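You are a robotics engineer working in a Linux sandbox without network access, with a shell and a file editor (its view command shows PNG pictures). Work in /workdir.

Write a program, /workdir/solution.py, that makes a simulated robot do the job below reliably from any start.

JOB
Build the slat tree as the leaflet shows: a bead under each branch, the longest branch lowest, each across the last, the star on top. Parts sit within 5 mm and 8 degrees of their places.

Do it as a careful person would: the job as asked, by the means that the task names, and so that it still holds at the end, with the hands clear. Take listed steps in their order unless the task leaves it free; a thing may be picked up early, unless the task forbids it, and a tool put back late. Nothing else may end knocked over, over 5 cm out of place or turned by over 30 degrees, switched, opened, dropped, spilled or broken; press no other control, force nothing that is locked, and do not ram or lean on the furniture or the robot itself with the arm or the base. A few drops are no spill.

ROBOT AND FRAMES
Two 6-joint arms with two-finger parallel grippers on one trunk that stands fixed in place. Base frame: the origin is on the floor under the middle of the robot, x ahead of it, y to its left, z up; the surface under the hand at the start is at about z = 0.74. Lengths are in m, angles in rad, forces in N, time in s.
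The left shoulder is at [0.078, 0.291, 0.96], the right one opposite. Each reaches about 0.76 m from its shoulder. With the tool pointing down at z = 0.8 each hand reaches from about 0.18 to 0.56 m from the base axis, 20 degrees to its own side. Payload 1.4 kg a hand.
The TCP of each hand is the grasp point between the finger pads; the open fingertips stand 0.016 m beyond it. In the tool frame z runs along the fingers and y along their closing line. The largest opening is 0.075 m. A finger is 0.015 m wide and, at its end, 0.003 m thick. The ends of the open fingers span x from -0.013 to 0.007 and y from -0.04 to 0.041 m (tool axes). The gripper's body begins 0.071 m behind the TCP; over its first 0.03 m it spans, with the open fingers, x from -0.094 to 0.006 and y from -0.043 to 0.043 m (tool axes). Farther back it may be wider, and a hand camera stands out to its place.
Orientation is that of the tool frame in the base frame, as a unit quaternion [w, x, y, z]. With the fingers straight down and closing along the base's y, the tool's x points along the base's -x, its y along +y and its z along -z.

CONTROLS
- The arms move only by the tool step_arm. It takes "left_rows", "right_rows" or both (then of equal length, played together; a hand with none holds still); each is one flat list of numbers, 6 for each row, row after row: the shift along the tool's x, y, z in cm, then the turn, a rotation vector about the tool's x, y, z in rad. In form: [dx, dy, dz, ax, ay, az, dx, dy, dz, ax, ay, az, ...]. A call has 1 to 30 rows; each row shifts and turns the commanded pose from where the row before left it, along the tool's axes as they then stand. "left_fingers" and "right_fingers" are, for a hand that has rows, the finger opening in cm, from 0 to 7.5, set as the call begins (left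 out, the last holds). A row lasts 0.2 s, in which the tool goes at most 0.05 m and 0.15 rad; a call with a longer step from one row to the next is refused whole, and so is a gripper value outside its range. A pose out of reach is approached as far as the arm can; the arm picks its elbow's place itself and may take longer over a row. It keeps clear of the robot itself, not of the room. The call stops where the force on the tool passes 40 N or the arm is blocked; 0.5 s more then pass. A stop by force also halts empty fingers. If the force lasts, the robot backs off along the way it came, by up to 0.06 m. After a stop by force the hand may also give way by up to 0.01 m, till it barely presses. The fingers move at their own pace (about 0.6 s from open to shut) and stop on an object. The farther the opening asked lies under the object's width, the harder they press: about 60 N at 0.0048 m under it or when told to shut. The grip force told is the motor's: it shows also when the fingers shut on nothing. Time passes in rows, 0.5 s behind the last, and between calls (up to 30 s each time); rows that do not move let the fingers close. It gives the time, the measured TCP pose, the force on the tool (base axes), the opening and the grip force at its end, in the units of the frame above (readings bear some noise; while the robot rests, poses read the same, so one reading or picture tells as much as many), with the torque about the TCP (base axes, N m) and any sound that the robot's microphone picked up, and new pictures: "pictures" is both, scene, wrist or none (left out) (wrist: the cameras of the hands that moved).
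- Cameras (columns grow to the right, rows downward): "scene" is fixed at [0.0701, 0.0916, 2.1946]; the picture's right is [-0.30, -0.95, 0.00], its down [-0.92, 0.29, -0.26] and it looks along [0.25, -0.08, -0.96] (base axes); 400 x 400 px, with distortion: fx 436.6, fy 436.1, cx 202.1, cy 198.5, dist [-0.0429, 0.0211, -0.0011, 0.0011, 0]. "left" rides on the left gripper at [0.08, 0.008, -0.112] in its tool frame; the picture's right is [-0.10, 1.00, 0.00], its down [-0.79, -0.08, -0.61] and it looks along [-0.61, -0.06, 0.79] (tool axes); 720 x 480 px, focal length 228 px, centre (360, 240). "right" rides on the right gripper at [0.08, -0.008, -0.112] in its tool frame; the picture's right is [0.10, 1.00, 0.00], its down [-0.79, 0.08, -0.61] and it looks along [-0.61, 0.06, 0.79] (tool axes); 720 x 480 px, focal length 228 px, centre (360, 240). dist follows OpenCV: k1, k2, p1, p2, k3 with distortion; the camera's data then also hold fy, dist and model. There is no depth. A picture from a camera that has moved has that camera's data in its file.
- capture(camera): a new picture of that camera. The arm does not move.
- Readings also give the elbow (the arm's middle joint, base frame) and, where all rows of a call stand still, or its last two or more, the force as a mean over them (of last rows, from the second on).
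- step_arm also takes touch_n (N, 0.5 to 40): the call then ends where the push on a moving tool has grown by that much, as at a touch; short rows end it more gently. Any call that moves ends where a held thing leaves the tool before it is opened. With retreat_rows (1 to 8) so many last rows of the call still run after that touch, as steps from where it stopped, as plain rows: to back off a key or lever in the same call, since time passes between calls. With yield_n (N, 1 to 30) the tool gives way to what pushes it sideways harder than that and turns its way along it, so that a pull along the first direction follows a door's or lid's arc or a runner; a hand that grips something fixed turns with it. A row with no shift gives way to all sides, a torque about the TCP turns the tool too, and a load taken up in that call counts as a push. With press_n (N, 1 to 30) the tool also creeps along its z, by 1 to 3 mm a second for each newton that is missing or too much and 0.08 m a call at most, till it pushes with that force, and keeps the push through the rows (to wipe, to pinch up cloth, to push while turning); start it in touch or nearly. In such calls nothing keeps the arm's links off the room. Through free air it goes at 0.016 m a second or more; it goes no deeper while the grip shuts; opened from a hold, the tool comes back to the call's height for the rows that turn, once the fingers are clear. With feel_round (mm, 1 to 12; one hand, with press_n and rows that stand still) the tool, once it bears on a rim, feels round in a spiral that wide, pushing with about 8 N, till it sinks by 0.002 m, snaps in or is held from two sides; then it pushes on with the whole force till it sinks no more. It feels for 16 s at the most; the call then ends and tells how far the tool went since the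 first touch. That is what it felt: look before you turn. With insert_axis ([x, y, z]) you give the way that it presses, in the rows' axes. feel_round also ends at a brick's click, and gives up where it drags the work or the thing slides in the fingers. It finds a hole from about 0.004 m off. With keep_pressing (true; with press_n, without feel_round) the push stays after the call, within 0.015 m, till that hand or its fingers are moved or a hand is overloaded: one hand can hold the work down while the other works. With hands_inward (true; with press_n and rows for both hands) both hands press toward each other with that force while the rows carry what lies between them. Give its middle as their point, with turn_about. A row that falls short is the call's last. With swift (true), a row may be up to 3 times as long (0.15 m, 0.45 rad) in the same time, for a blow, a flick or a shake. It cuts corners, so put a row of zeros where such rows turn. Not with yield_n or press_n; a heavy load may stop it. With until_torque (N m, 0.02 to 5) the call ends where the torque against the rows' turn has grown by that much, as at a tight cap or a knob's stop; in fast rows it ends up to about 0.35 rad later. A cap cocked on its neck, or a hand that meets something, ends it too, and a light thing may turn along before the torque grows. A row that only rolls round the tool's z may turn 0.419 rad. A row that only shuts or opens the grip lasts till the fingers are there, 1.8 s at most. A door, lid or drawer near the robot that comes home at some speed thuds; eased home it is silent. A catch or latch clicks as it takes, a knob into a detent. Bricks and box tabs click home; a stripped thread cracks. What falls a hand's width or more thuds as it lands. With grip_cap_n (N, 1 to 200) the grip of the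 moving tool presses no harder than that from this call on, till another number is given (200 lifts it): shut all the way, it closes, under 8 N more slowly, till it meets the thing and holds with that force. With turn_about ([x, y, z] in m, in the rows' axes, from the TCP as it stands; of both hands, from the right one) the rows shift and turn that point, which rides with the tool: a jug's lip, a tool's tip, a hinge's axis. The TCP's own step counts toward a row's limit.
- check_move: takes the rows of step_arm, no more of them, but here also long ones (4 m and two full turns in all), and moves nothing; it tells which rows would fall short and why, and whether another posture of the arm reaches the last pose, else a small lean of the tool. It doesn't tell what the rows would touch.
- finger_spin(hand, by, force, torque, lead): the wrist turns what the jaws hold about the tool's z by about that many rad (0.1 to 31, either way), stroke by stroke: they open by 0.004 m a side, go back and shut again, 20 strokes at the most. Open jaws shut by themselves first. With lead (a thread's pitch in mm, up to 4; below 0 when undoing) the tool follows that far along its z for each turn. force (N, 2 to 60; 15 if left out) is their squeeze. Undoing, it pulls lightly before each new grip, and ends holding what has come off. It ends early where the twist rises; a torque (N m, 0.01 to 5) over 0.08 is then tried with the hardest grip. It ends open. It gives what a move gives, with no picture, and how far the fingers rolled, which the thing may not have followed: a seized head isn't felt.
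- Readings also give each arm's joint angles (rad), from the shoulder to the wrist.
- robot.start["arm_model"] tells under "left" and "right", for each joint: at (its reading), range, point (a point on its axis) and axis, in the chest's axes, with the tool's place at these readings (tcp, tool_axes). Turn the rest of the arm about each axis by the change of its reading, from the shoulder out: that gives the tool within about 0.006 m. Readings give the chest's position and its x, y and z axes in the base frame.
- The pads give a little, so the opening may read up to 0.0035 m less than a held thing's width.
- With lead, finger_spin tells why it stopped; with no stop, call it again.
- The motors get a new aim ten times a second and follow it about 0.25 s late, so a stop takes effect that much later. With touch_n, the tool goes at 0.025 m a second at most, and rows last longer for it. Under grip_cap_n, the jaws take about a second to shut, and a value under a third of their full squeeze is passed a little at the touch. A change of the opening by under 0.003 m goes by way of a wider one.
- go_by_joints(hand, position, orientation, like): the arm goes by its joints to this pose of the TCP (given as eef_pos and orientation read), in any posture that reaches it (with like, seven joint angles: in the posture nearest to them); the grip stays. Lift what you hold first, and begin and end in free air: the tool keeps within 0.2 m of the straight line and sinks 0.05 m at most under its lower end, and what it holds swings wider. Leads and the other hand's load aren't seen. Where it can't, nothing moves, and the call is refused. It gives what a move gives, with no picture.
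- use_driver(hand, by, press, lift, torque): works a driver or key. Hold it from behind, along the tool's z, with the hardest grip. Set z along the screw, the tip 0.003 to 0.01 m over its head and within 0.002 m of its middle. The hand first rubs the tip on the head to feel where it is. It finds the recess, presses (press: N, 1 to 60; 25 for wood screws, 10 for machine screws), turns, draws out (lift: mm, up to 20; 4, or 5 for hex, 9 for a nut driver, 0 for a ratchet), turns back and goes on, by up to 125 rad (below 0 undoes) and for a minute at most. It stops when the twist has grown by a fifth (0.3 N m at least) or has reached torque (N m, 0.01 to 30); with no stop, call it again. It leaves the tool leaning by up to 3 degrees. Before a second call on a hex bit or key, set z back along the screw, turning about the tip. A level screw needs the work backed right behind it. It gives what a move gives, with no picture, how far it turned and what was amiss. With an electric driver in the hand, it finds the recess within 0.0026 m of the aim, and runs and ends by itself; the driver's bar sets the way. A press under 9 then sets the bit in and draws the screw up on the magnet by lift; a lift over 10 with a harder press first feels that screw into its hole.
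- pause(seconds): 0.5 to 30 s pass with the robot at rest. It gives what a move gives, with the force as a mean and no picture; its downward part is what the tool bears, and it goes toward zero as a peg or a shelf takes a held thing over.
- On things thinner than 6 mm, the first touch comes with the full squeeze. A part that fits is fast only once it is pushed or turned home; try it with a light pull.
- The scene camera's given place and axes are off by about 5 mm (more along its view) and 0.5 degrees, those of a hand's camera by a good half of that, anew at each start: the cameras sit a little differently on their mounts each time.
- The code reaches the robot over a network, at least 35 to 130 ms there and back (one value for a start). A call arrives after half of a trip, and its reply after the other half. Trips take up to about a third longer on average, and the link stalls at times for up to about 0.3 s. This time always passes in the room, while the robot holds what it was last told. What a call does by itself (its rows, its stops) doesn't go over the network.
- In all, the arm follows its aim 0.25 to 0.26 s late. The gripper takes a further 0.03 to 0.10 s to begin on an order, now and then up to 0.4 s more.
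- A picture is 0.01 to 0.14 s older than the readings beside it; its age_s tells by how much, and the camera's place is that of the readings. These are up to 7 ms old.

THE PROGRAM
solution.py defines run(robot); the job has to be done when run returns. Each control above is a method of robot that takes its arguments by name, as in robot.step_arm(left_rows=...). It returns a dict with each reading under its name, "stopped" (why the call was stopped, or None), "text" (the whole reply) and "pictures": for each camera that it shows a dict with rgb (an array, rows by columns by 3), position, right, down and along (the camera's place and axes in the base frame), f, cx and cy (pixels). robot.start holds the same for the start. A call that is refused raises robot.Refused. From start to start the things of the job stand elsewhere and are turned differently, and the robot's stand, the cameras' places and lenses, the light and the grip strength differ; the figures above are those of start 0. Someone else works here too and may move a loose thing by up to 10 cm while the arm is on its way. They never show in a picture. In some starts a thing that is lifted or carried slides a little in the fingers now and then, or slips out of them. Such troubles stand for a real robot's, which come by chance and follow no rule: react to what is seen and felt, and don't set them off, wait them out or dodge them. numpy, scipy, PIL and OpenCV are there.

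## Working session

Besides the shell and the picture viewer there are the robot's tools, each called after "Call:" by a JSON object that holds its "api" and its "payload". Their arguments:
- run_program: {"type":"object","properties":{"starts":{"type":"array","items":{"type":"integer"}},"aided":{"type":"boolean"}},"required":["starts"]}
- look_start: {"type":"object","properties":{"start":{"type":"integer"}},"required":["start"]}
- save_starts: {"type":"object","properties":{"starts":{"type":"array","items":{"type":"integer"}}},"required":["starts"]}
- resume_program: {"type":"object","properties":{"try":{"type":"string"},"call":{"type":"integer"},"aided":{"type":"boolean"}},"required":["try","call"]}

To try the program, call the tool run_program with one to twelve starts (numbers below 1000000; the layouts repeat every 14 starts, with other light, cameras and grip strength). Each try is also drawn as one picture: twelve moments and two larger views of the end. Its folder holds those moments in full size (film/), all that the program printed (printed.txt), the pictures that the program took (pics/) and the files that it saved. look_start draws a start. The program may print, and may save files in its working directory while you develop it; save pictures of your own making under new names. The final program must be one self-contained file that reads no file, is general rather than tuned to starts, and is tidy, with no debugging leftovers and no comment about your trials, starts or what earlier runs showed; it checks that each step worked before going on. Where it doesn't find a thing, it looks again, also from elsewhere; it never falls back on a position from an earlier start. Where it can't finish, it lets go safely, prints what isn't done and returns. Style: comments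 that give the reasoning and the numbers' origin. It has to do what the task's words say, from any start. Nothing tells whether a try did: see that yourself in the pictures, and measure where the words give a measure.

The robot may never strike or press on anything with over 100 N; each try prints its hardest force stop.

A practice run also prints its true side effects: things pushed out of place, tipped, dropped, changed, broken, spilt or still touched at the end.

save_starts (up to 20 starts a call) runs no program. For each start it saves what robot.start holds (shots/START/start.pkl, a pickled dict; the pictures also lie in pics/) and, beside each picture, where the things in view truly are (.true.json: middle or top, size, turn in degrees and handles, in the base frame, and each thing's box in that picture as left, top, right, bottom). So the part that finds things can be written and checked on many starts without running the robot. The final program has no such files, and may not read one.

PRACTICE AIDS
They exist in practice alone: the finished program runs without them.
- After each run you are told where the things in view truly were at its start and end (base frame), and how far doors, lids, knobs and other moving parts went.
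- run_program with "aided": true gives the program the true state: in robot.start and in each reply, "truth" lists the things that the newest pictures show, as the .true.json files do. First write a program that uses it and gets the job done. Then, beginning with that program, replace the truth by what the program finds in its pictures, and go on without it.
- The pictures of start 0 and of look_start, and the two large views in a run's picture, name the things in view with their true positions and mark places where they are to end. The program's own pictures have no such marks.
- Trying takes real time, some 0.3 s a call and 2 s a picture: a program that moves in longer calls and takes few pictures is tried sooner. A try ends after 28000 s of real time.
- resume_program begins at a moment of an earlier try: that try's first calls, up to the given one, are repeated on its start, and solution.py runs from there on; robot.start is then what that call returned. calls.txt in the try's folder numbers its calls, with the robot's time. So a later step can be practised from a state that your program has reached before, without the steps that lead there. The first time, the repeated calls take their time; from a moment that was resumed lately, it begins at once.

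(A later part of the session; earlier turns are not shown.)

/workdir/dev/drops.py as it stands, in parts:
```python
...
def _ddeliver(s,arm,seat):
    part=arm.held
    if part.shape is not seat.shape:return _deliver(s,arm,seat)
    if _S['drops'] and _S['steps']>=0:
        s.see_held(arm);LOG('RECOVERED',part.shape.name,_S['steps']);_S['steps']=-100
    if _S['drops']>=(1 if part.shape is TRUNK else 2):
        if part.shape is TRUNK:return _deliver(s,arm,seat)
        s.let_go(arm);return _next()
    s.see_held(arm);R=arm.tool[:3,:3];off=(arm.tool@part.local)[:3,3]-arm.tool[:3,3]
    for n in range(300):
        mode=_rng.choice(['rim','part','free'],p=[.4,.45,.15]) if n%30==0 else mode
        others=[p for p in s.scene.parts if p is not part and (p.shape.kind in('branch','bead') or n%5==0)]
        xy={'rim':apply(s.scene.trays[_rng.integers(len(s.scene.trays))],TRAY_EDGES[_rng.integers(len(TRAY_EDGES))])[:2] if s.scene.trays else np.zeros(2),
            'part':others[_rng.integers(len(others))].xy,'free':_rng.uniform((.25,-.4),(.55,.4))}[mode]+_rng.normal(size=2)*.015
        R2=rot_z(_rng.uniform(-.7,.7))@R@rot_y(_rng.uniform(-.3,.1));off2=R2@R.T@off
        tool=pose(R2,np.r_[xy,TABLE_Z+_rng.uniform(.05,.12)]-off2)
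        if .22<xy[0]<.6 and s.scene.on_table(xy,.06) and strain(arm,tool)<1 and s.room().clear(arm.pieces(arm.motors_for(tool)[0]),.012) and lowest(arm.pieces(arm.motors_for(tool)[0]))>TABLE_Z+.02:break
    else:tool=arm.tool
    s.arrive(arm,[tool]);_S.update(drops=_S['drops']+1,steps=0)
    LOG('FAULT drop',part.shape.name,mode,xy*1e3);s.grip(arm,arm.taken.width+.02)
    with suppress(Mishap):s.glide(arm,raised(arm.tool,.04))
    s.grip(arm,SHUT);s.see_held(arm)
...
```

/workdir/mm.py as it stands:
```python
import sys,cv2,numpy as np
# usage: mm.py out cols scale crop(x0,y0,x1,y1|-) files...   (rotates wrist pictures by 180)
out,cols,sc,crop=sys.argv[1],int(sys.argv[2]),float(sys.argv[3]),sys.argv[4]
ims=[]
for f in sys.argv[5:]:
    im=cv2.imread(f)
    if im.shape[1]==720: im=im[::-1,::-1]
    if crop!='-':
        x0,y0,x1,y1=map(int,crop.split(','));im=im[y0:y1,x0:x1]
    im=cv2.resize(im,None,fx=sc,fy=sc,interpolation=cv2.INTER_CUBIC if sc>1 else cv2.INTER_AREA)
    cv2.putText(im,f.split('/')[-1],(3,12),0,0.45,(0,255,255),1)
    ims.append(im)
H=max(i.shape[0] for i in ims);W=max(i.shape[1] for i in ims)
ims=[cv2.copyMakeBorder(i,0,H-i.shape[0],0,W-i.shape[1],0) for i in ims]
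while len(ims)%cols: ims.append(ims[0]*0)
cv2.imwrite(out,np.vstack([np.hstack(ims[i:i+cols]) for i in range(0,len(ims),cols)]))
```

Call:
{"api": "run_program", "payload": {"starts": [0,1,3,5,9,13], "aided": true}}

```text
start 0: the program ran to its end; ended at 1864 s after 809 calls; force stops 0; side effects: none; picture: runs/027_start0/film.png
truly, at the start (base frame, m): log slice stand middle [0.518, 0.029, 0.758], turned -176.0 degrees; square tree trunk middle [0.435, -0.256, 0.749], turned -87.0 degrees; tree bead middle [0.292, -0.122, 0.748], turned 94.0 degrees; tree branch middle [0.377, 0.33, 0.75], turned -86.0 degrees; tree bead middle [0.311, 0.038, 0.748], turned 173.0 degrees; tree branch middle [0.519, 0.144, 0.746], turned 177.0 degrees; tree bead middle [0.333, -0.324, 0.752], turned -24.0 degrees; tree branch middle [0.269, 0.272, 0.75], turned -86.0 degrees; tree bead middle [0.348, -0.029, 0.748], turned -113.0 degrees; tree branch middle [0.671, 0.334, 0.746], turned -55.0 degrees; tree bead middle [0.355, -0.147, 0.748], turned -111.0 degrees; tree branch middle [0.251, 0.049, 0.746], turned -113.0 degrees; tree bead middle [0.35, -0.382, 0.752], turned 177.0 degrees; tree branch middle [0.301, 0.394, 0.75], turned 43.0 degrees; tree bead middle [0.55, -0.412, 0.752], turned -91.0 degrees; tree branch middle [0.329, 0.487, 0.746], turned -63.0 degrees
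truly, at the end (base frame, m): log slice stand middle [0.518, 0.029, 0.758], turned -176.0 degrees; square tree trunk middle [0.518, 0.029, 0.866], turned -85.0 degrees; tree bead middle [0.292, -0.122, 0.748], turned 94.0 degrees; tree branch middle [0.377, 0.33, 0.75], turned -86.0 degrees; tree bead middle [0.314, 0.364, 0.752], turned -63.0 degrees; tree branch middle [0.46, -0.308, 0.75], turned -171.0 degrees; tree bead middle [0.333, -0.324, 0.752], turned -24.0 degrees; tree branch middle [0.269, 0.272, 0.75], turned -86.0 degrees; tree bead middle [0.35, -0.03, 0.748], turned -112.0 degrees; tree branch middle [0.612, 0.09, 0.746], turned -65.0 degrees; tree bead middle [0.355, -0.147, 0.748], turned -111.0 degrees; tree branch middle [0.47, -0.162, 0.746], turned -40.0 degrees; tree bead middle [0.35, -0.382, 0.752], turned 177.0 degrees; tree branch middle [0.359, -0.078, 0.746], turned 11.0 degrees; tree bead middle [0.549, -0.412, 0.752], turned -91.0 degrees; tree branch middle [0.613, 0.092, 0.758], turned -84.0 degrees
GAVE UP 48 mm branch
GAVE UP star
Giving up: RuntimeError('stuck')
Not mounted: bead, 180 mm branch, bead, 158 mm branch, bead, 136 mm branch, bead, 114 mm branch, bead, 92 mm branch, bead, 70 mm branch, bead, 48 mm branch, star

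start 1: the program ran to its end; ended at 1720 s after 767 calls; force stops 0; side effects: none; picture: runs/027_start1/film.png
truly, at the start (base frame, m): log slice stand middle [0.4, 0.018, 0.758], turned -128.0 degrees; square tree trunk middle [0.463, -0.141, 0.749], turned -90.0 degrees; tree bead middle [0.274, -0.287, 0.748], turned -49.0 degrees; tree branch middle [0.433, 0.183, 0.746], turned -179.0 degrees; tree bead middle [0.329, -0.307, 0.752], turned -122.0 degrees; tree branch middle [0.708, 0.383, 0.746], turned -63.0 degrees; tree bead middle [0.545, -0.319, 0.752], turned -92.0 degrees; tree branch middle [0.333, 0.335, 0.75], turned -90.0 degrees; tree bead middle [0.264, -0.034, 0.748], turned -53.0 degrees; tree branch middle [0.542, 0.351, 0.75], turned -80.0 degrees; tree bead middle [0.559, -0.194, 0.752], turned -110.0 degrees; tree branch middle [0.598, 0.17, 0.746], turned 71.0 degrees; tree bead middle [0.383, -0.187, 0.752], turned 39.0 degrees; tree branch middle [0.456, 0.31, 0.75], turned 123.0 degrees; tree bead middle [0.408, -0.267, 0.752], turned 58.0 degrees; tree branch middle [0.558, 0.057, 0.746], turned -56.0 degrees
truly, at the end (base frame, m): log slice stand middle [0.401, 0.016, 0.758], turned -128.0 degrees; square tree trunk middle [0.401, 0.016, 0.866], turned -39.0 degrees; tree bead middle [0.274, -0.287, 0.748], turned -49.0 degrees; tree branch middle [0.434, 0.183, 0.746], turned -179.0 degrees; tree bead middle [0.33, -0.308, 0.752], turned -122.0 degrees; tree branch middle [0.331, 0.418, 0.757], turned 2.0 degrees; tree bead middle [0.39, -0.277, 0.756], turned -52.0 degrees; tree branch middle [0.366, 0.368, 0.758], turned -126.0 degrees; tree bead middle [0.264, -0.034, 0.748], turned -53.0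 degrees; tree branch middle [0.541, 0.351, 0.75], turned -81.0 degrees; tree bead middle [0.486, -0.232, 0.752], turned -72.0 degrees; tree branch middle [0.291, 0.171, 0.746], turned -123.0 degrees; tree bead middle [0.349, 0.106, 0.748], turned 128.0 degrees; tree branch middle [0.447, 0.305, 0.75], turned 110.0 degrees; tree bead middle [0.412, -0.266, 0.752], turned 52.0 degrees; tree branch middle [0.611, 0.183, 0.746], turned 54.0 degrees
GAVE UP 136 mm branch
Giving up: RuntimeError('drops done')
Not mounted: bead, 180 mm branch, bead, 158 mm branch, bead, 136 mm branch, bead, 114 mm branch, bead, 92 mm branch, bead, 70 mm branch, bead, 48 mm branch, star

start 3: the program ran to its end; ended at 3354 s after 1389 calls; force stops 0; side effects: tree branch2 on the floor; picture: runs/027_start3/film.png
truly, at the start (base frame, m): log slice stand middle [0.396, 0.017, 0.758], turned 97.0 degrees; square tree trunk middle [0.493, -0.316, 0.749], turned -86.0 degrees; tree bead middle [0.511, 0.019, 0.748], turned -87.0 degrees; tree branch middle [0.433, 0.302, 0.75], turned -85.0 degrees; tree bead middle [0.553, -0.189, 0.748], turned 58.0 degrees; tree branch middle [0.541, 0.351, 0.75], turned -85.0 degrees; tree bead middle [0.332, -0.149, 0.748], turned -31.0 degrees; tree branch middle [0.281, 0.035, 0.746], turned -85.0 degrees; tree bead middle [0.306, -0.092, 0.748], turned 21.0 degrees; tree branch middle [0.483, 0.366, 0.75], turned -85.0 degrees; tree bead middle [0.551, -0.112, 0.748], turned 139.0 degrees; tree branch middle [0.543, 0.226, 0.75], turned -152.0 degrees; tree bead middle [0.429, -0.099, 0.748], turned 151.0 degrees; tree branch middle [0.351, 0.4, 0.75], turned -158.0 degrees; tree bead middle [0.264, -0.286, 0.748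], turned 47.0 degrees; tree branch middle [0.758, 0.25, 0.746], turned 5.0 degrees
truly, at the end (base frame, m): log slice stand middle [0.396, 0.017, 0.758], turned 97.0 degrees; square tree trunk middle [0.398, 0.017, 0.867], turned -83.0 degrees; tree bead middle [0.511, 0.019, 0.748], turned -87.0 degrees; tree branch middle [0.407, 0.12, 0.746], turned 178.0 degrees; tree bead middle [0.553, -0.189, 0.748], turned 58.0 degrees; tree branch middle [0.422, 0.126, 0.759], turned 141.0 degrees; tree bead middle [0.332, -0.149, 0.748], turned -31.0 degrees; tree branch middle [0.248, 0.308, 0.006], turned -151.0 degrees; tree bead middle [0.306, -0.092, 0.748], turned 21.0 degrees; tree branch middle [0.47, 0.347, 0.75], turned -128.0 degrees; tree bead middle [0.551, -0.112, 0.748], turned 139.0 degrees; tree branch middle [0.544, 0.226, 0.75], turned -152.0 degrees; tree bead middle [0.486, -0.23, 0.748], turned 126.0 degrees; tree branch middle [0.351, 0.4, 0.75], turned -158.0 degrees; tree bead middle [0.264, -0.286, 0.748], turned 47.0 degrees; tree branch middle [0.545, 0.199, 0.757], turned 51.0 degrees
GAVE UP 48 mm branch
GAVE UP 158 mm branch
GAVE UP 136 mm branch
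Giving up: RuntimeError('stuck')
Not mounted: bead, 180 mm branch, bead, 158 mm branch, bead, 136 mm branch, bead, 114 mm branch, bead, 92 mm branch, bead, 70 mm branch, bead, 48 mm branch, star

start 5: the program ran to its end; ended at 1120 s after 549 calls; force stops 0; side effects: none; picture: runs/027_start5/film.png
truly, at the start (base frame, m): log slice stand middle [0.41, 0.001, 0.758], turned -7.0 degrees; square tree trunk middle [0.494, -0.148, 0.749], turned -90.0 degrees; tree bead middle [0.685, 0.133, 0.748], turned -42.0 degrees; tree branch middle [0.488, 0.354, 0.75], turned -93.0 degrees; tree bead middle [0.686, -0.335, 0.748], turned 131.0 degrees; tree branch middle [0.748, 0.389, 0.746], turned -67.0 degrees; tree bead middle [0.418, -0.319, 0.752], turned 104.0 degrees; tree branch middle [0.395, 0.366, 0.75], turned -146.0 degrees; tree bead middle [0.69, -0.009, 0.748], turned -66.0 degrees; tree branch middle [0.608, 0.361, 0.75], turned -78.0 degrees; tree bead middle [0.627, -0.24, 0.752], turned 131.0 degrees; tree branch middle [0.619, 0.07, 0.746], turned -173.0 degrees; tree bead middle [0.559, -0.29, 0.752], turned -29.0 degrees; tree branch middle [0.424, 0.56, 0.746], turned 126.0 degrees; tree bead middle [0.606, 0.004, 0.748], turned 51.0 degrees; tree branch middle [0.338, 0.155, 0.746], turned 66.0 degrees
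truly, at the end (base frame, m): log slice stand middle [0.41, 0.001, 0.758], turned -7.0 degrees; square tree trunk middle [0.41, 0.001, 0.866], turned 173.0 degrees; tree bead middle [0.685, 0.133, 0.748], turned -42.0 degrees; tree branch middle [0.422, 0.483, 0.759], turned -57.0 degrees; tree bead middle [0.686, -0.335, 0.748], turned 131.0 degrees; tree branch middle [0.748, 0.389, 0.746], turned -67.0 degrees; tree bead middle [0.528, -0.361, 0.752], turned 114.0 degrees; tree branch middle [0.462, -0.365, 0.758], turned -153.0 degrees; tree bead middle [0.69, -0.009, 0.748], turned -66.0 degrees; tree branch middle [0.422, 0.244, 0.757], turned -88.0 degrees; tree bead middle [0.47, -0.164, 0.752], turned 97.0 degrees; tree branch middle [0.403, 0.122, 0.746], turned 177.0 degrees; tree bead middle [0.395, 0.12, 0.76], turned -4.0 degrees; tree bead middle [0.606, 0.004, 0.748], turned 51.0 degrees; tree branch middle [0.427, 0.392, 0.75], turned 156.0 degrees; tree top star middle [0.496, -0.425, 0.771], turned 115.0 degrees
Giving up: RuntimeError('drops done')
Not mounted: bead, 180 mm branch, bead, 158 mm branch, bead, 136 mm branch, bead, 114 mm branch, bead, 92 mm branch, bead, 70 mm branch, bead, 48 mm branch, star

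start 9: the program ran to its end; ended at 1198 s after 535 calls; force stops 0; side effects: none; picture: runs/027_start9/film.png
truly, at the start (base frame, m): log slice stand middle [0.487, 0.0, 0.758], turned 91.0 degrees; square tree trunk middle [0.415, -0.2, 0.749], turned -90.0 degrees; tree bead middle [0.378, -0.463, 0.748], turned 25.0 degrees; tree branch middle [0.281, -0.039, 0.746], turned 85.0 degrees; tree bead middle [0.432, -0.116, 0.748], turned 148.0 degrees; tree branch middle [0.323, 0.339, 0.75], turned -92.0 degrees; tree bead middle [0.707, -0.339, 0.748], turned 6.0 degrees; tree branch middle [0.447, 0.392, 0.75], turned -90.0 degrees; tree bead middle [0.434, -0.469, 0.748], turned 55.0 degrees; tree bead middle [0.214, -0.332, 0.748], turned 113.0 degrees; tree branch middle [0.435, 0.527, 0.746], turned -4.0 degrees; tree bead middle [0.278, -0.488, 0.748], turned 80.0 degrees; tree branch middle [0.392, 0.116, 0.746], turned 131.0 degrees; tree bead middle [0.358, -0.001, 0.748], turned -126.0 degrees; tree branch middle [0.382, 0.385, 0.75], turned 155.0 degrees; tree top star middle [0.23, -0.245, 0.771], turned 1.0 degrees
truly, at the end (base frame, m): log slice stand middle [0.487, 0.0, 0.758], turned 91.0 degrees; square tree trunk middle [0.488, 0.0, 0.866], turned -179.0 degrees; tree bead middle [0.378, -0.463, 0.748], turned 25.0 degrees; tree branch middle [0.281, -0.039, 0.746], turned 85.0 degrees; tree bead middle [0.359, -0.078, 0.748], turned 69.0 degrees; tree branch middle [0.374, -0.35, 0.75], turned 162.0 degrees; tree bead middle [0.707, -0.339, 0.748], turned 6.0 degrees; tree bead middle [0.434, -0.469, 0.748], turned 55.0 degrees; tree bead middle [0.214, -0.332, 0.748], turned 113.0 degrees; tree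 bead middle [0.278, -0.488, 0.748], turned 80.0 degrees; tree branch middle [0.392, 0.116, 0.746], turned 131.0 degrees; tree bead middle [0.313, 0.361, 0.752], turned -26.0 degrees; tree branch middle [0.381, 0.385, 0.75], turned 154.0 degrees; tree top star middle [0.443, -0.192, 0.755], turned -69.0 degrees; tree branch tray middle [0.395, 0.335, 0.747], turned -90.0 degrees; tree bead tray middle [0.416, -0.295, 0.747], turned -90.0 degrees
GAVE UP star
GAVE UP 114 mm branch
Giving up: RuntimeError('stuck')
Not mounted: bead, 180 mm branch, bead, 158 mm branch, bead, 136 mm branch, bead, 114 mm branch, bead, 92 mm branch, bead, 70 mm branch, bead, 48 mm branch, star

start 13: the program ran to its end; ended at 296 s after 136 calls; force stops 0; side effects: none; picture: runs/027_start13/film.png
truly, at the start (base frame, m): log slice stand middle [0.464, 0.013, 0.758], turned -90.0 degrees; square tree trunk middle [0.445, -0.15, 0.749], turned -90.0 degrees; tree bead middle [0.557, -0.352, 0.752], turned 67.0 degrees; tree branch middle [0.405, 0.418, 0.75], turned 96.0 degrees; tree bead middle [0.333, 0.003, 0.748], turned 17.0 degrees; tree branch middle [0.551, 0.442, 0.75], turned -90.0 degrees; tree bead middle [0.282, 0.013, 0.748], turned -101.0 degrees; tree branch middle [0.328, 0.35, 0.75], turned -90.0 degrees; tree bead middle [0.619, 0.022, 0.748], turned -50.0 degrees; tree branch middle [0.359, 0.12, 0.746], turned -2.0 degrees; tree bead middle [0.397, -0.347, 0.752], turned 44.0 degrees; tree branch middle [0.607, 0.104, 0.746], turned 160.0 degrees; tree bead middle [0.397, -0.435, 0.748], turned -127.0 degrees; tree branch middle [0.391, 0.559, 0.746], turned -154.0 degrees; tree bead middle [0.541, -0.247, 0.752], turned 125.0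 degrees; tree branch middle [0.741, 0.381, 0.746], turned 21.0 degrees
truly, at the end (base frame, m): log slice stand middle [0.464, 0.013, 0.758], turned -90.0 degrees; square tree trunk middle [0.397, -0.1, 0.745], turned -88.0 degrees; tree bead middle [0.557, -0.352, 0.752], turned 67.0 degrees; tree branch middle [0.405, 0.418, 0.75], turned 96.0 degrees; tree bead middle [0.484, -0.231, 0.752], turned -41.0 degrees; tree branch middle [0.551, 0.442, 0.75], turned -90.0 degrees; tree bead middle [0.473, 0.231, 0.748], turned 25.0 degrees; tree branch middle [0.328, 0.35, 0.75], turned -90.0 degrees; tree bead middle [0.619, 0.022, 0.748], turned -50.0 degrees; tree branch middle [0.295, 0.172, 0.746], turned 53.0 degrees; tree bead middle [0.397, -0.347, 0.752], turned 44.0 degrees; tree branch middle [0.607, 0.104, 0.746], turned 160.0 degrees; tree bead middle [0.397, -0.435, 0.748], turned -127.0 degrees; tree branch middle [0.391, 0.559, 0.746], turned -154.0 degrees; tree bead middle [0.381, 0.07, 0.748], turned -169.0 degrees; tree branch middle [0.741, 0.381, 0.746], turned 21.0 degrees
GAVE UP trunk
Giving up: RuntimeError('stuck')
Not mounted: trunk, bead, 180 mm branch, bead, 158 mm branch, bead, 136 mm branch, bead, 114 mm branch, bead, 92 mm branch, bead, 70 mm branch, bead, 48 mm branch, star
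```

```bash
cd /workdir; for s in 0 1 3 5 9 13; do echo "== $s"; grep -E "FAULT|RECOVERED|GAVE UP|MISHAP|\] (push|clear)" runs/027_start$s/log.txt | sed -E 's/ [0-9]+s\]/]/; s/MISHAP //; s/ mm branch//; s/FAULT drop/\nDROP/' | grep -v "slipped out" | tr '\n' ';' | sed 's/DROP/\nDROP/g' | cut -c1-420; echo; done
```

```text
== 0
[38] ;
DROP trunk rim [ 416.18 -228.42];[59] RECOVERED trunk 2;[82] ;
DROP 114 rim [537.25 303.2 ];[101] RECOVERED 114 2;[104] ;
DROP 114 rim [502.17 202.65];[119] RECOVERED 114 2;[134] ;
DROP 70 part [326.69  16.31];[154] push 70 right;[179] RECOVERED 70 3;[182] ;
DROP 70 rim [513.57 262.  ];[201] RECOVERED 70 2;[217] ;
DROP 48 part [498.97 215.45];[262] no 48 is to be seen;[270] no 48 is to be seen;[311] no 48 is to be seen;[347] no 48 is to be seen;[382] no 48 is to be seen;[417] no 48 is to be seen;[455] no 48 is to be seen;[494] no 48 is to be seen;[494] GAVE UP 48;[542] ;
DROP 92 rim [446.98 211.74];[566] RECOVERED 92 2;[569] ;
DROP 92 free [402.36 128.21];[590] RECOVERED 92 2;[610] ;
DROP star part [509.65 130.41];[652] no star is to be seen;[654] clear 158;[682] clear 114;[733] clear 70;[793] clear bead;[807] GAVE UP star;

== 1
[40] ;
DROP trunk part [ 553.92 -198.9 ];[57] RECOVERED trunk 2;[67] the trunk is no longer where it was;[123] push 92 left;[155] ;
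DROP 92 rim [ 321.44 -166.08];[177] RECOVERED 92 2;[181] ;
DROP 92 part [534.8  313.32];[199] RECOVERED 92 2;[215] ;
DROP bead part [ 403.59 -266.71];[233] RECOVERED bead 2;[235] ;
DROP bead part [ 383.7 -277.3];[263] RECOVERED bead 2;[269] push 158 left;[287] push 158 left;[308] ;
DROP 158 free [520.21 396.75];[332] RECOVERED 158 2;[335] ;
DROP 158 free [359.83 124.04];[351] RECOVERED 158 2;[364] ;
DROP bead rim [ 314.47 -116.74];[381] RECOVERED bead 2;[385] ;
DROP bead part [349.12 110.43];[406] RECOVERED bead 2;[423] ;
DROP 48 rim [558.12 252.4 ];[443] RECOVERED 48 2;[448] ;
DROP 48 rim [ 403.91 -121.29];[470] RECOVERED 48 2;[484] ;
DROP 136 free [354.21 396.07];[523] no 136 is to be seen;[558] no 136 is to be seen;[573] no 136 is to be seen;[610] no 136 is to be seen;[650] no 136 is to be seen;[686] no 136 is to be seen;[728] no 136 is to be seen;[765] no 136 is to be seen;[765] GAVE UP 136;

== 3
[38] ;
DROP trunk rim [ 563.99 -294.71];[52] RECOVERED trunk 2;[92] the right hand is held up;[126] push 48 left;[148] ;
DROP 48 rim [584.89 189.44];[164] RECOVERED 48 2;[166] ;
DROP 48 part [536.57 218.25];[214] no 48 is to be seen;[254] no 48 is to be seen;[294] no 48 is to be seen;[336] no 48 is to be seen;[375] no 48 is to be seen;[418] no 48 is to be seen;[460] no 48 is to be seen;[506] no 48 is to be seen;[506] GAVE UP 48;[558] ;
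DROP 158 part [430.36 312.19];[605] no 158 is to be seen;[615] no 158 is to be seen;[660] no 158 is to be seen;[702] no 158 is to be seen;[741] no 158 is to be seen;[781] no 158 is to be seen;[808] clear 180;[823] GAVE UP 158;[877] ;
DROP star part [ 541.   -118.46];[912] clear bead;[942] RECOVERED star 4;[944] ;
DROP star rim [ 546.24 -285.52];[963] RECOVERED star 2;[978] ;
DROP 114 part [532.97 237.63];[1006] RECOVERED 114 2;[1008] ;
DROP 114 part [532.86 213.04];[1034] RECOVERED 114 2;[1052] ;
DROP 136 part [ 342.77 -143.25];[1070] RECOVERED 136 2;[1076] ;
DROP 136 rim [348.18 168.11];[1085] no 136 is to be seen;[1123] no 136 is to be seen;[1165] no 136 is to be seen;[1206] no 136 is to be seen;[1250] no 136 is to be seen;[1296] no 136 is to be seen;[1347] no 136 is to be seen;[1387] no 136 is to be seen;[1387] GAVE UP 136;

== 5
[39] ;
DROP trunk part [ 565.76 -285.52];[57] RECOVERED trunk 2;[67] the trunk is no longer where it was;[147] ;
DROP 92 part [506.07 341.61];[166] RECOVERED 92 2;[168] ;
DROP 92 rim [430.91 477.19];[187] RECOVERED 92 2;[205] ;
DROP bead part [402.11 122.34];[254] RECOVERED bead 2;[256] ;
DROP bead rim [ 528.76 -361.  ];[275] RECOVERED bead 2;[291] ;
DROP 180 rim [540.61 453.83];[309] RECOVERED 180 2;[311] ;
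DROP 180 rim [422.5  480.79];[330] RECOVERED 180 2;[346] ;
DROP 136 rim [ 401.99 -132.17];[368] RECOVERED 136 2;[371] ;
DROP 136 rim [ 465.72 -366.52];[391] RECOVERED 136 2;[397] push 114 left;[422] ;
DROP 114 part [392.21 120.87];[438] RECOVERED 114 2;[440] ;
DROP 114 rim [423.09 232.94];[459] RECOVERED 114 2;[475] ;
DROP 48 rim [ 537.91 -323.61];[495] RECOVERED 48 2;[498] ;
DROP 48 free [489.71 154.11];[538] RECOVERED 48 2;

== 9
[40] ;
DROP trunk part [ 427.13 -105.78];[62] RECOVERED trunk 2;[93] ;
DROP 158 free [ 320.26 -115.06];[114] RECOVERED 158 2;[118] ;
DROP 158 rim [ 351.77 -194.21];[137] RECOVERED 158 2;[153] ;
DROP star part [ 360.34 -205.09];[166] clear bead;[187] clear 158;[217] clear 158;[237] clear bead;[251] GAVE UP star;[267] ;
DROP 114 free [474.34 308.21];[287] RECOVERED 114 2;[289] ;
DROP 114 part [439.02 405.22];[300] push 114 left;[311] push 114 left;[350] no 114 is to be seen;[386] no 114 is to be seen;[423] no 114 is to be seen;[461] no 114 is to be seen;[496] no 114 is to be seen;[533] no 114 is to be seen;[533] GAVE UP 114;

== 13
[39] ;
DROP trunk rim [ 393.63 -100.12];[50] clear bead;[70] clear bead;[94] clear bead;[119] clear 114;[134] GAVE UP trunk;
```

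```bash
cd /workdir; cp -r src src_027; f(){ awk -v a=$2 -v b=$3 '{n=substr($1,2)+0; if(n>=a&&n<=b)print}' runs/027_start$1/log.txt | grep -v -E "sighted \[\]|search $|settle" | cut -c1-230; echo; }; f 0 217 270; f 0 610 690; f 1 484 575; f 3 166 215; f 3 558 620
```

```text
[217 35s] FAULT drop 48 mm branch part [498.97 215.45]
[221 35s] MISHAP the 48 mm branch has slipped out
[233 36s] sighted [('48 mm branch', np.float64(0.64), array([549.09, 198.71, 746.99]))]
[237 37s] tilts [(np.float64(0.12), np.float64(0.7493361236129386)), (np.float64(0.17), np.float64(0.7558645920968351)), (np.float64(0.28), np.float64(0.7609326604438945))]
[237 37s] examined branch 0.29/164 d[20.6 -2.5  1.9] tilt 9.2/170 yaw 77.2/-73 z0.759
[237 37s] admitted 48 mm branch False 3 [517.58 207.52 760.88] [-0.15 -0.07  0.99]
[254 39s] GONE 114 mm branch [0.5  0.21] 0.0613 65
[262 39s] MISHAP no 48 mm branch is to be seen
[267 40s] sighted [('114 mm branch', np.float64(0.68), array([498.54, 239.82, 747.49]))]
[270 40s] tilts [(np.float64(0.54), np.float64(0.749385362871594)), (np.float64(0.71), np.float64(0.7593442102697935)), (np.float64(0.67), np.float64(0.7598359446458228))]
[270 40s] examined branch 0.68/185 d[-0.4  0.7  0.7] tilt 9.7/170 yaw 107.7/-73 z0.759
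[270 40s] admitted 114 mm branch True 2 [496.59 210.7  759.74] [-0.16  0.05  0.99]
[270 40s] MISHAP no 48 mm branch is to be seen

[610 71s] FAULT drop star part [509.65 130.41]
[614 71s] MISHAP the star has slipped out
[652 74s] MISHAP no star is to be seen
[654 74s] sighted [('star', np.float64(0.62), array([567.81, 132.07, 748.53]))]
[654 74s] tilts [(np.float64(0.73), np.float64(0.7517775145202628)), (np.float64(0.75), np.float64(0.7572291414285685)), (np.float64(0.69), np.float64(0.7592895057849012))]
[654 74s] examined star 0.79/65
[654 74s] admitted star True 1 [562.75 132.66 756.13] [-0.1   0.95 -0.29]
[654 74s] clear 158 mm branch
[660 75s] before branch 0.80/66 d[ 0.8 -0.1  0.3] tilt 0.0/0 yaw 176.5/177 z0.746
[664 75s] width 0.0229 0.024
[666 75s] held branch 0.00/0 d[0.8 0.4 1.1] tilt 1.8/2 yaw 176.3/176 z0.77
[666 75s] in hand 2 0.9442 1.1442 [-0.67 -0.06 -1.07] [-0.03  0.65  0.21]
[666 75s] put 158 mm branch 0.7034
[668 75s] HEARD thud
[671 75s] held branch 0.00/0 d[ 3.1 -0.   1.5] tilt 0.6/1 yaw -170.8/-171 z0.779
[671 75s] in hand 2 0.9624 1.1624 [-0.62 -0.03 -1.11] [0.08 0.67 0.08]
[677 75s] sighted [('star', np.float64(0.74), array([518.13, 118.63, 748.51]))]
[682 76s] tilts [(np.float64(0.7), np.float64(0.7497879867578309)), (np.float64(0.7), np.float64(0.7499345395689917)), (np.float64(0.69), np.float64(0.7501441325588373))]
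[682 77s] examined star 0.71/250
[682 77s] admitted star True 3 [517.57 119.95 750.19] [-0.04  0.99 -0.1 ]
[682 77s] clear 114 mm branch
[686 77s] before branch 0.58/82 d[0.4 1.5 0.5] tilt 9.7/170 yaw 102.4/-78 z0.76
[690 77s] width 0.023 0.024

[484 73s] FAULT drop 136 mm branch free [354.21 396.07]
[488 73s] MISHAP the 136 mm branch has slipped out
[523 77s] MISHAP no 136 mm branch is to be seen
[558 81s] GONE 48 mm branch [0.61 0.19] 0.0701 78
[558 81s] MISHAP no 136 mm branch is to be seen
[561 81s] GONE 92 mm branch [0.3  0.17] 0.0667 80
[565 82s] sighted [('48 mm branch', np.float64(0.98), array([612.05, 183.8 , 747.22])), ('92 mm branch', np.float64(0.96), array([292.64, 172.44, 746.84]))]
[568 82s] tilts [(np.float64(0.98), np.float64(0.7455831759341597)), (np.float64(0.95), np.float64(0.7500593580809222)), (np.float64(0.9), np.float64(0.7547305442195545))]
[568 82s] examined branch 0.94/69 d[1.2 0.8 1.7] tilt 0.0/0 yaw 52.4/54 z0.746
[568 82s] admitted 48 mm branch True 2 [612.19 183.82 747.73] [0. 0. 1.]
[573 83s] tilts [(np.float64(0.85), np.float64(0.7463173559385613)), (np.float64(0.84), np.float64(0.7465051837558887)), (np.float64(0.3), np.float64(0.7582250722532905))]
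[573 83s] examined branch 0.69/193 d[ 1.9  2.8 -3.2] tilt 0.0/0 yaw 56.3/-123 z0.746
[573 83s] admitted 92 mm branch True 3 [292.89 173.76 742.85] [0. 0. 1.]
[573 83s] MISHAP no 136 mm branch is to be seen

[166 31s] FAULT drop 48 mm branch part [536.57 218.25]
[170 31s] MISHAP the 48 mm branch has slipped out
[199 35s] sighted [('48 mm branch', np.float64(0.63), array([ 862.56, -163.93,  754.27]))]
[199 35s] tilts [(0.0, np.float64(0.7542717093204612)), (-0.01, np.float64(0.7612717093204612)), (-0.01, np.float64(0.7682717093204612))]
[199 35s] examined branch 0.00/0 d[ 319.6 -389.9    2. ] tilt 90.0/0 yaw 5.5/-152 z0.75
[199 35s] admitted 48 mm branch False 1 [ 862.56 -163.93  752.  ] [0. 1. 0.]
[211 36s] sighted [('48 mm branch', np.float64(0.66), array([ 853.02, -184.8 ,  753.95]))]
[211 36s] tilts [(0.0, np.float64(0.7539502076176338)), (-0.01, np.float64(0.7609502076176338)), (-0.01, np.float64(0.7679502076176338))]
[211 36s] examined branch 0.00/0 d[ 310.  -410.8    2. ] tilt 90.0/0 yaw 179.2/-152 z0.75
[211 36s] admitted 48 mm branch False 1 [ 853.02 -184.8   752.  ] [0. 1. 0.]
[214 36s] MISHAP no 48 mm branch is to be seen

[558 70s] FAULT drop 158 mm branch part [430.36 312.19]
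[562 70s] MISHAP the 158 mm branch has slipped out
[602 74s] sighted [('48 mm branch', np.float64(0.55), array([ 849.55, -182.03,  754.47]))]
[602 74s] tilts [(0.0, np.float64(0.7544710786878871)), (-0.01, np.float64(0.7614710786878871)), (-0.01, np.float64(0.7684710786878871))]
[602 74s] examined branch 0.00/0 d[ 306.5 -408.     2. ] tilt 90.0/0 yaw 179.9/-152 z0.75
[602 74s] admitted 48 mm branch False 1 [ 849.55 -182.03  752.  ] [0. 1. 0.]
[605 74s] MISHAP no 158 mm branch is to be seen
[611 75s] sighted [('48 mm branch', np.float64(0.62), array([393.72, 304.3 , 746.21]))]
[615 76s] tilts [(np.float64(0.27), np.float64(0.7458815009936274)), (np.float64(0.54), np.float64(0.7591882680377315)), (np.float64(0.31), np.float64(0.7603181677551067))]
[615 76s] examined branch 0.51/110 d[-38.3 -35.5  11.4] tilt 7.3/0 yaw 60.2/-85 z0.75
[615 76s] admitted 48 mm branch True 2 [394.71 266.46 761.4 ] [-0.12 -0.05  0.99]
[615 76s] MISHAP no 158 mm branch is to be seen
```

```bash
cd /workdir; f(){ awk -v a=$2 -v b=$3 '{n=substr($1,2)+0; if(n>=a&&n<=b)print}' runs/027_start$1/log.txt | grep -v -E "sighted \[\]|search $|settle" | cut -c1-230; echo; }; f 3 1070 1125; f 9 153 190; f 9 289 352; f 13 39 72; cat dev/k8.py
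```

```text
[1070 112s] held branch 0.00/0 d[-1.   2.7  1.3] tilt 0.5/180 yaw 101.6/-78 z0.779
[1070 112s] in hand 2 0.9042 1.1042 [-1.08 -0.16 -0.4 ] [0.4  0.12 0.19]
[1070 112s] RECOVERED 136 mm branch 2
[1071 112s] held branch 0.00/0 d[-1.   2.6  1.6] tilt 0.4/180 yaw 101.6/-78 z0.779
[1071 112s] in hand 2 0.914 1.114 [-1.   -0.19 -0.49] [0.4  0.16 0.2 ]
[1076 112s] FAULT drop 136 mm branch rim [348.18 168.11]
[1077 112s] HEARD thud, thud
[1080 112s] MISHAP the 136 mm branch has slipped out
[1085 113s] sighted [('48 mm branch', np.float64(0.59), array([549.95, 197.98, 750.55]))]
[1085 114s] tilts [(np.float64(0.85), np.float64(0.7510280757716868)), (np.float64(0.74), np.float64(0.7603804288698529)), (np.float64(0.68), np.float64(0.7663592872219075))]
[1085 114s] examined branch 0.88/24 d[ 5.1 -0.9 -5.9] tilt 18.3/26 yaw 48.9/51 z0.757
[1085 114s] admitted 48 mm branch True 1 [550.13 198.08 751.13] [0.2  0.25 0.95]
[1085 114s] MISHAP no 136 mm branch is to be seen
[1123 117s] MISHAP no 136 mm branch is to be seen

[153 25s] FAULT drop star part [ 360.34 -205.09]
[157 25s] MISHAP the star has slipped out
[164 26s] sighted [('star', np.float64(0.74), array([ 444.15, -193.86,  752.84]))]
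[166 26s] tilts [(np.float64(0.91), np.float64(0.7536027020271155)), (np.float64(0.89), np.float64(0.7538411863076226)), (np.float64(0.88), np.float64(0.7541482917359024))]
[166 26s] examined star 0.76/147
[166 26s] admitted star True 2 [ 443.91 -193.48  753.42] [ 0.    0.99 -0.11]
[166 27s] clear bead
[170 27s] before bead 0.88/65 d[-0.5 -0.9  0.2] tilt 0.0/0 yaw 101.0/148 z0.748
[173 27s] width 0.025 0.027
[175 27s] held bead 0.00/0 d[-0.6 -1.   0.3] tilt 1.1/0 yaw 70.8/129 z0.779
[175 27s] in hand 2 0.9206 1.1206 [-0.98  0.05 -0.03] [ 0.01  0.88 -0.01]
[175 27s] put bead 0.1418
[178 27s] held bead 0.00/0 d[0.6 0.8 0.4] tilt 0.5/1 yaw 10.2/69 z0.78
[178 27s] in hand 2 0.8641 1.0641 [-0.97  0.    0.24] [ 0.24  0.42 -0.25]
[183 27s] sighted [('star', np.float64(0.65), array([ 445.23, -189.75,  750.16]))]
[187 28s] tilts [(np.float64(0.78), np.float64(0.7536053371624479)), (np.float64(0.77), np.float64(0.7537417251936536)), (np.float64(0.75), np.float64(0.753931233423547))]
[187 29s] examined star 0.74/251
[187 29s] admitted star True 3 [ 443.62 -191.56  753.5 ] [-0.    0.99 -0.11]
[187 29s] clear 158 mm branch
[190 29s] before branch 0.69/146 d[ 0.1  2.9 -8. ] tilt 0.0/6 yaw 78.2/-102 z0.758

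[289 39s] FAULT drop 114 mm branch part [439.02 405.22]
[293 39s] MISHAP the 114 mm branch has slipped out
[296 39s] sighted [('114 mm branch', np.float64(0.83), array([407.31, 407.15, 754.75]))]
[300 39s] tilts [(np.float64(0.91), np.float64(0.7564673018076195)), (np.float64(0.9), np.float64(0.7566865536735324)), (np.float64(0.77), np.float64(0.7624335250368853))]
[300 39s] examined branch 0.88/264 d[ 0.7 -0.  -0.3] tilt 90.0/90 yaw 94.6/95 z0.756
[300 39s] admitted 114 mm branch True 3 [407.72 404.   755.7 ] [-0.  1.  0.]
[300 40s] push 114 mm branch left
[304 40s] before branch 0.90/93 d[ 1.1  0.5 -0.4] tilt 90.0/90 yaw 94.4/95 z0.756
[306 40s] tip down [-1.97  0.34 -1.51] [-3.9 -0.1  2.9]
[307 40s] pulled [-0.24  0.17 -1.37] [-4.8 -0.3  3.1] goal [431.64 405.92 755.7 ] 94.596
[311 40s] sighted [('114 mm branch', np.float64(0.75), array([420.95, 412.47, 744.68]))]
[311 40s] tilts [(np.float64(0.84), np.float64(0.7435255233682041)), (np.float64(0.87), np.float64(0.7527268972367136)), (np.float64(0.85), np.float64(0.7541752464807422))]
[311 40s] examined branch 0.88/85 d[ 0.6  2.5 -3.1] tilt 34.2/34 yaw 95.0/94 z0.756
[311 40s] admitted 114 mm branch True 1 [420.56 407.54 752.94] [ 0.04 -0.56  0.83]
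[311 41s] push 114 mm branch left
[314 41s] before branch 0.80/108 d[ 2.4  3.9 -1.7] tilt 34.2/34 yaw 96.1/94 z0.756
[316 41s] tip down [ 0.31  0.52 -0.  ] [-4.1 -0.7  3.7]
[317 41s] pulled [-4.2   2.24  0.16] [-5.   1.1  2.4] goal [444.46 409.62 752.94] 94.9802
[321 41s] GONE 136 mm branch [0.45 0.39] 0.0718 110
[350 44s] MISHAP no 114 mm branch is to be seen

[39 22s] FAULT drop trunk rim [ 393.63 -100.12]
[43 22s] MISHAP the trunk has slipped out
[46 22s] sighted [('trunk', np.float64(0.88), array([ 395.36, -100.94,  746.95]))]
[50 23s] tilts [(np.float64(0.9), np.float64(0.7457287832670241)), (np.float64(0.89), np.float64(0.7459157708273159)), (np.float64(0.64), np.float64(0.750996150690725))]
[50 23s] examined trunk 0.80/478 d[ 0.2 -1.5  1.4] tilt 90.0/90 yaw 1.9/-88 z0.745
[50 23s] admitted trunk True 3 [ 397.24 -101.48  746.44] [-1.  0.  0.]
[50 23s] clear bead
[54 23s] before bead 0.92/66 d[ 0.1  0.8 -0.3] tilt 0.0/0 yaw 102.1/17 z0.748
[56 23s] width 0.0253 0.027
[58 23s] held bead 0.00/0 d[1.  0.7 0.4] tilt 0.1/1 yaw 72.1/17 z0.785
[58 23s] in hand 2 0.8612 1.0612 [-1.24  0.08  0.3 ] [-0.13 -0.49  0.07]
[58 23s] put bead 0.3503
[60 23s] held bead 0.00/0 d[0.4 0.1 0.4] tilt 0.2/1 yaw 14.5/-41 z0.79
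[60 23s] in hand 2 0.798 0.998 [-1.05 -0.04 -0.04] [ 0.12 -0.61 -0.06]
[66 24s] sighted [('trunk', np.float64(0.65), array([395.55, -99.44, 743.79]))]
[70 24s] tilts [(np.float64(0.98), np.float64(0.7450680158385654)), (np.float64(0.97), np.float64(0.7452195283601459)), (np.float64(0.96), np.float64(0.7454420554426417))]
[70 24s] examined trunk 0.96/309 d[ 0.1 -0.9  0.5] tilt 90.0/90 yaw 1.9/-88 z0.745
[70 24s] admitted trunk True 3 [ 397.09 -100.89  745.53] [-1.  0.  0.]
[70 25s] clear bead

from lib import *
L=pickle.load(open(sys.argv[1]+'/log.pkl','rb'))
st=L[0][2];arms={n:Arm(n,st) for n in('left','right')}
a0,a1=int(sys.argv[2]),int(sys.argv[3])
for i,(n,k,r) in enumerate(L):
    if n=='go_by_joints':
        w,x,y,z=k['orientation'];arms[k['hand']].aim=pose(Rotation.from_quat([x,y,z,w]).as_matrix(),k['position'])
    for a in arms.values():
        rows=np.reshape(k.get(a.name+'_rows',[]),(-1,6))
        for row in rows:
            a.aim=a.aim@pose(rot(row[3:]),row[:3]/100)
            if a0<=i<=a1 and len(sys.argv)>4:print('    ',a.aim[:3,3],a.solve(a.aim)[0],round(a.solve(a.aim)[1],3),round(a.elbow_room(a.solve(a.aim)[0]),3))
        if a0<=i<=a1 and isinstance(r,dict) and (len(rows) or k.get('hand')==a.name):
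            p=Posture(a,r);print(i,n,a.name,len(rows),'t',r['t'],'aim',a.aim[:3,3],'err',(p.read-a.aim)[:3,3]*1e3,'q',p.q,'lag',(a.solve(a.aim)[0]-p.q),'F',p.force,'w',p.opening,r['stopped'],r.get('heard'))
```

```bash
cd /workdir; for d in runs/02[0145]_start* runs/026*; do n=$(grep -c "slipped out" $d/log.txt); t=$(grep -c "thud" $d/log.txt); [ $n -gt 0 ] && echo $d $n thuds $t && grep -B3 "slipped out" $d/log.txt | cut -c1-70; done; python3 mm.py v1.png 2 1 - runs/027_start0/show_0224_search.jpg runs/027_start1/show_049[0-3]_search.jpg runs/027_start3/show_017[2-4]_search.jpg runs/027_start3/show_056[4-6]_search.jpg runs/027_start9/show_032[0-2]_search.jpg runs/027_start9/show_018[2-4]_search.jpg runs/027_start13/show_004[5-7]_search.jpg 2>&1 | tail -1; ls runs/027_start0/show_02[23]*
```

```text
runs/021_start23 2 thuds 0
[104 59s] settle [-1.73  1.91 -1.74] [ 1.9 -1.4 -0.5]
[105 59s] width 0.023 0.024
[107 59s] MISHAP the left hand stopped in row 9 (left hand): the held 
[108 59s] MISHAP the 180 mm branch has slipped out
--
[175 63s] settle [0.26 1.01 0.3 ] [ 4.5 10.4 -0.8]
[176 63s] width 0.0228 0.024
[178 63s] MISHAP the right hand stopped in row 9 (right hand): the hel
[179 63s] MISHAP the 158 mm branch has slipped out
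runs/025_start51 2 thuds 0
[109 35s] settle [ 0.21  0.08 -0.99] [-2.6  3.4  4. ]
[110 35s] width 0.0228 0.024
[113 35s] MISHAP the left hand stopped in row 1 (left hand): the held 
[114 35s] MISHAP the 180 mm branch has slipped out
--
[199 41s] in hand 2 0.8022 1.0022 [-0.14 -0.07  0.23] [-0.36  1.18 -0.
[199 41s] mount 158 mm branch 0.3496
[204 44s] MISHAP the right hand stopped in row 13 (right hand): the he
[205 44s] MISHAP the 158 mm branch has slipped out
runs/027_start0/show_0224_search.jpg
runs/027_start0/show_0228_search.jpg
runs/027_start0/show_0231_search.jpg
runs/027_start0/show_0233_search.jpg
runs/027_start0/show_0237_examined.jpg
```

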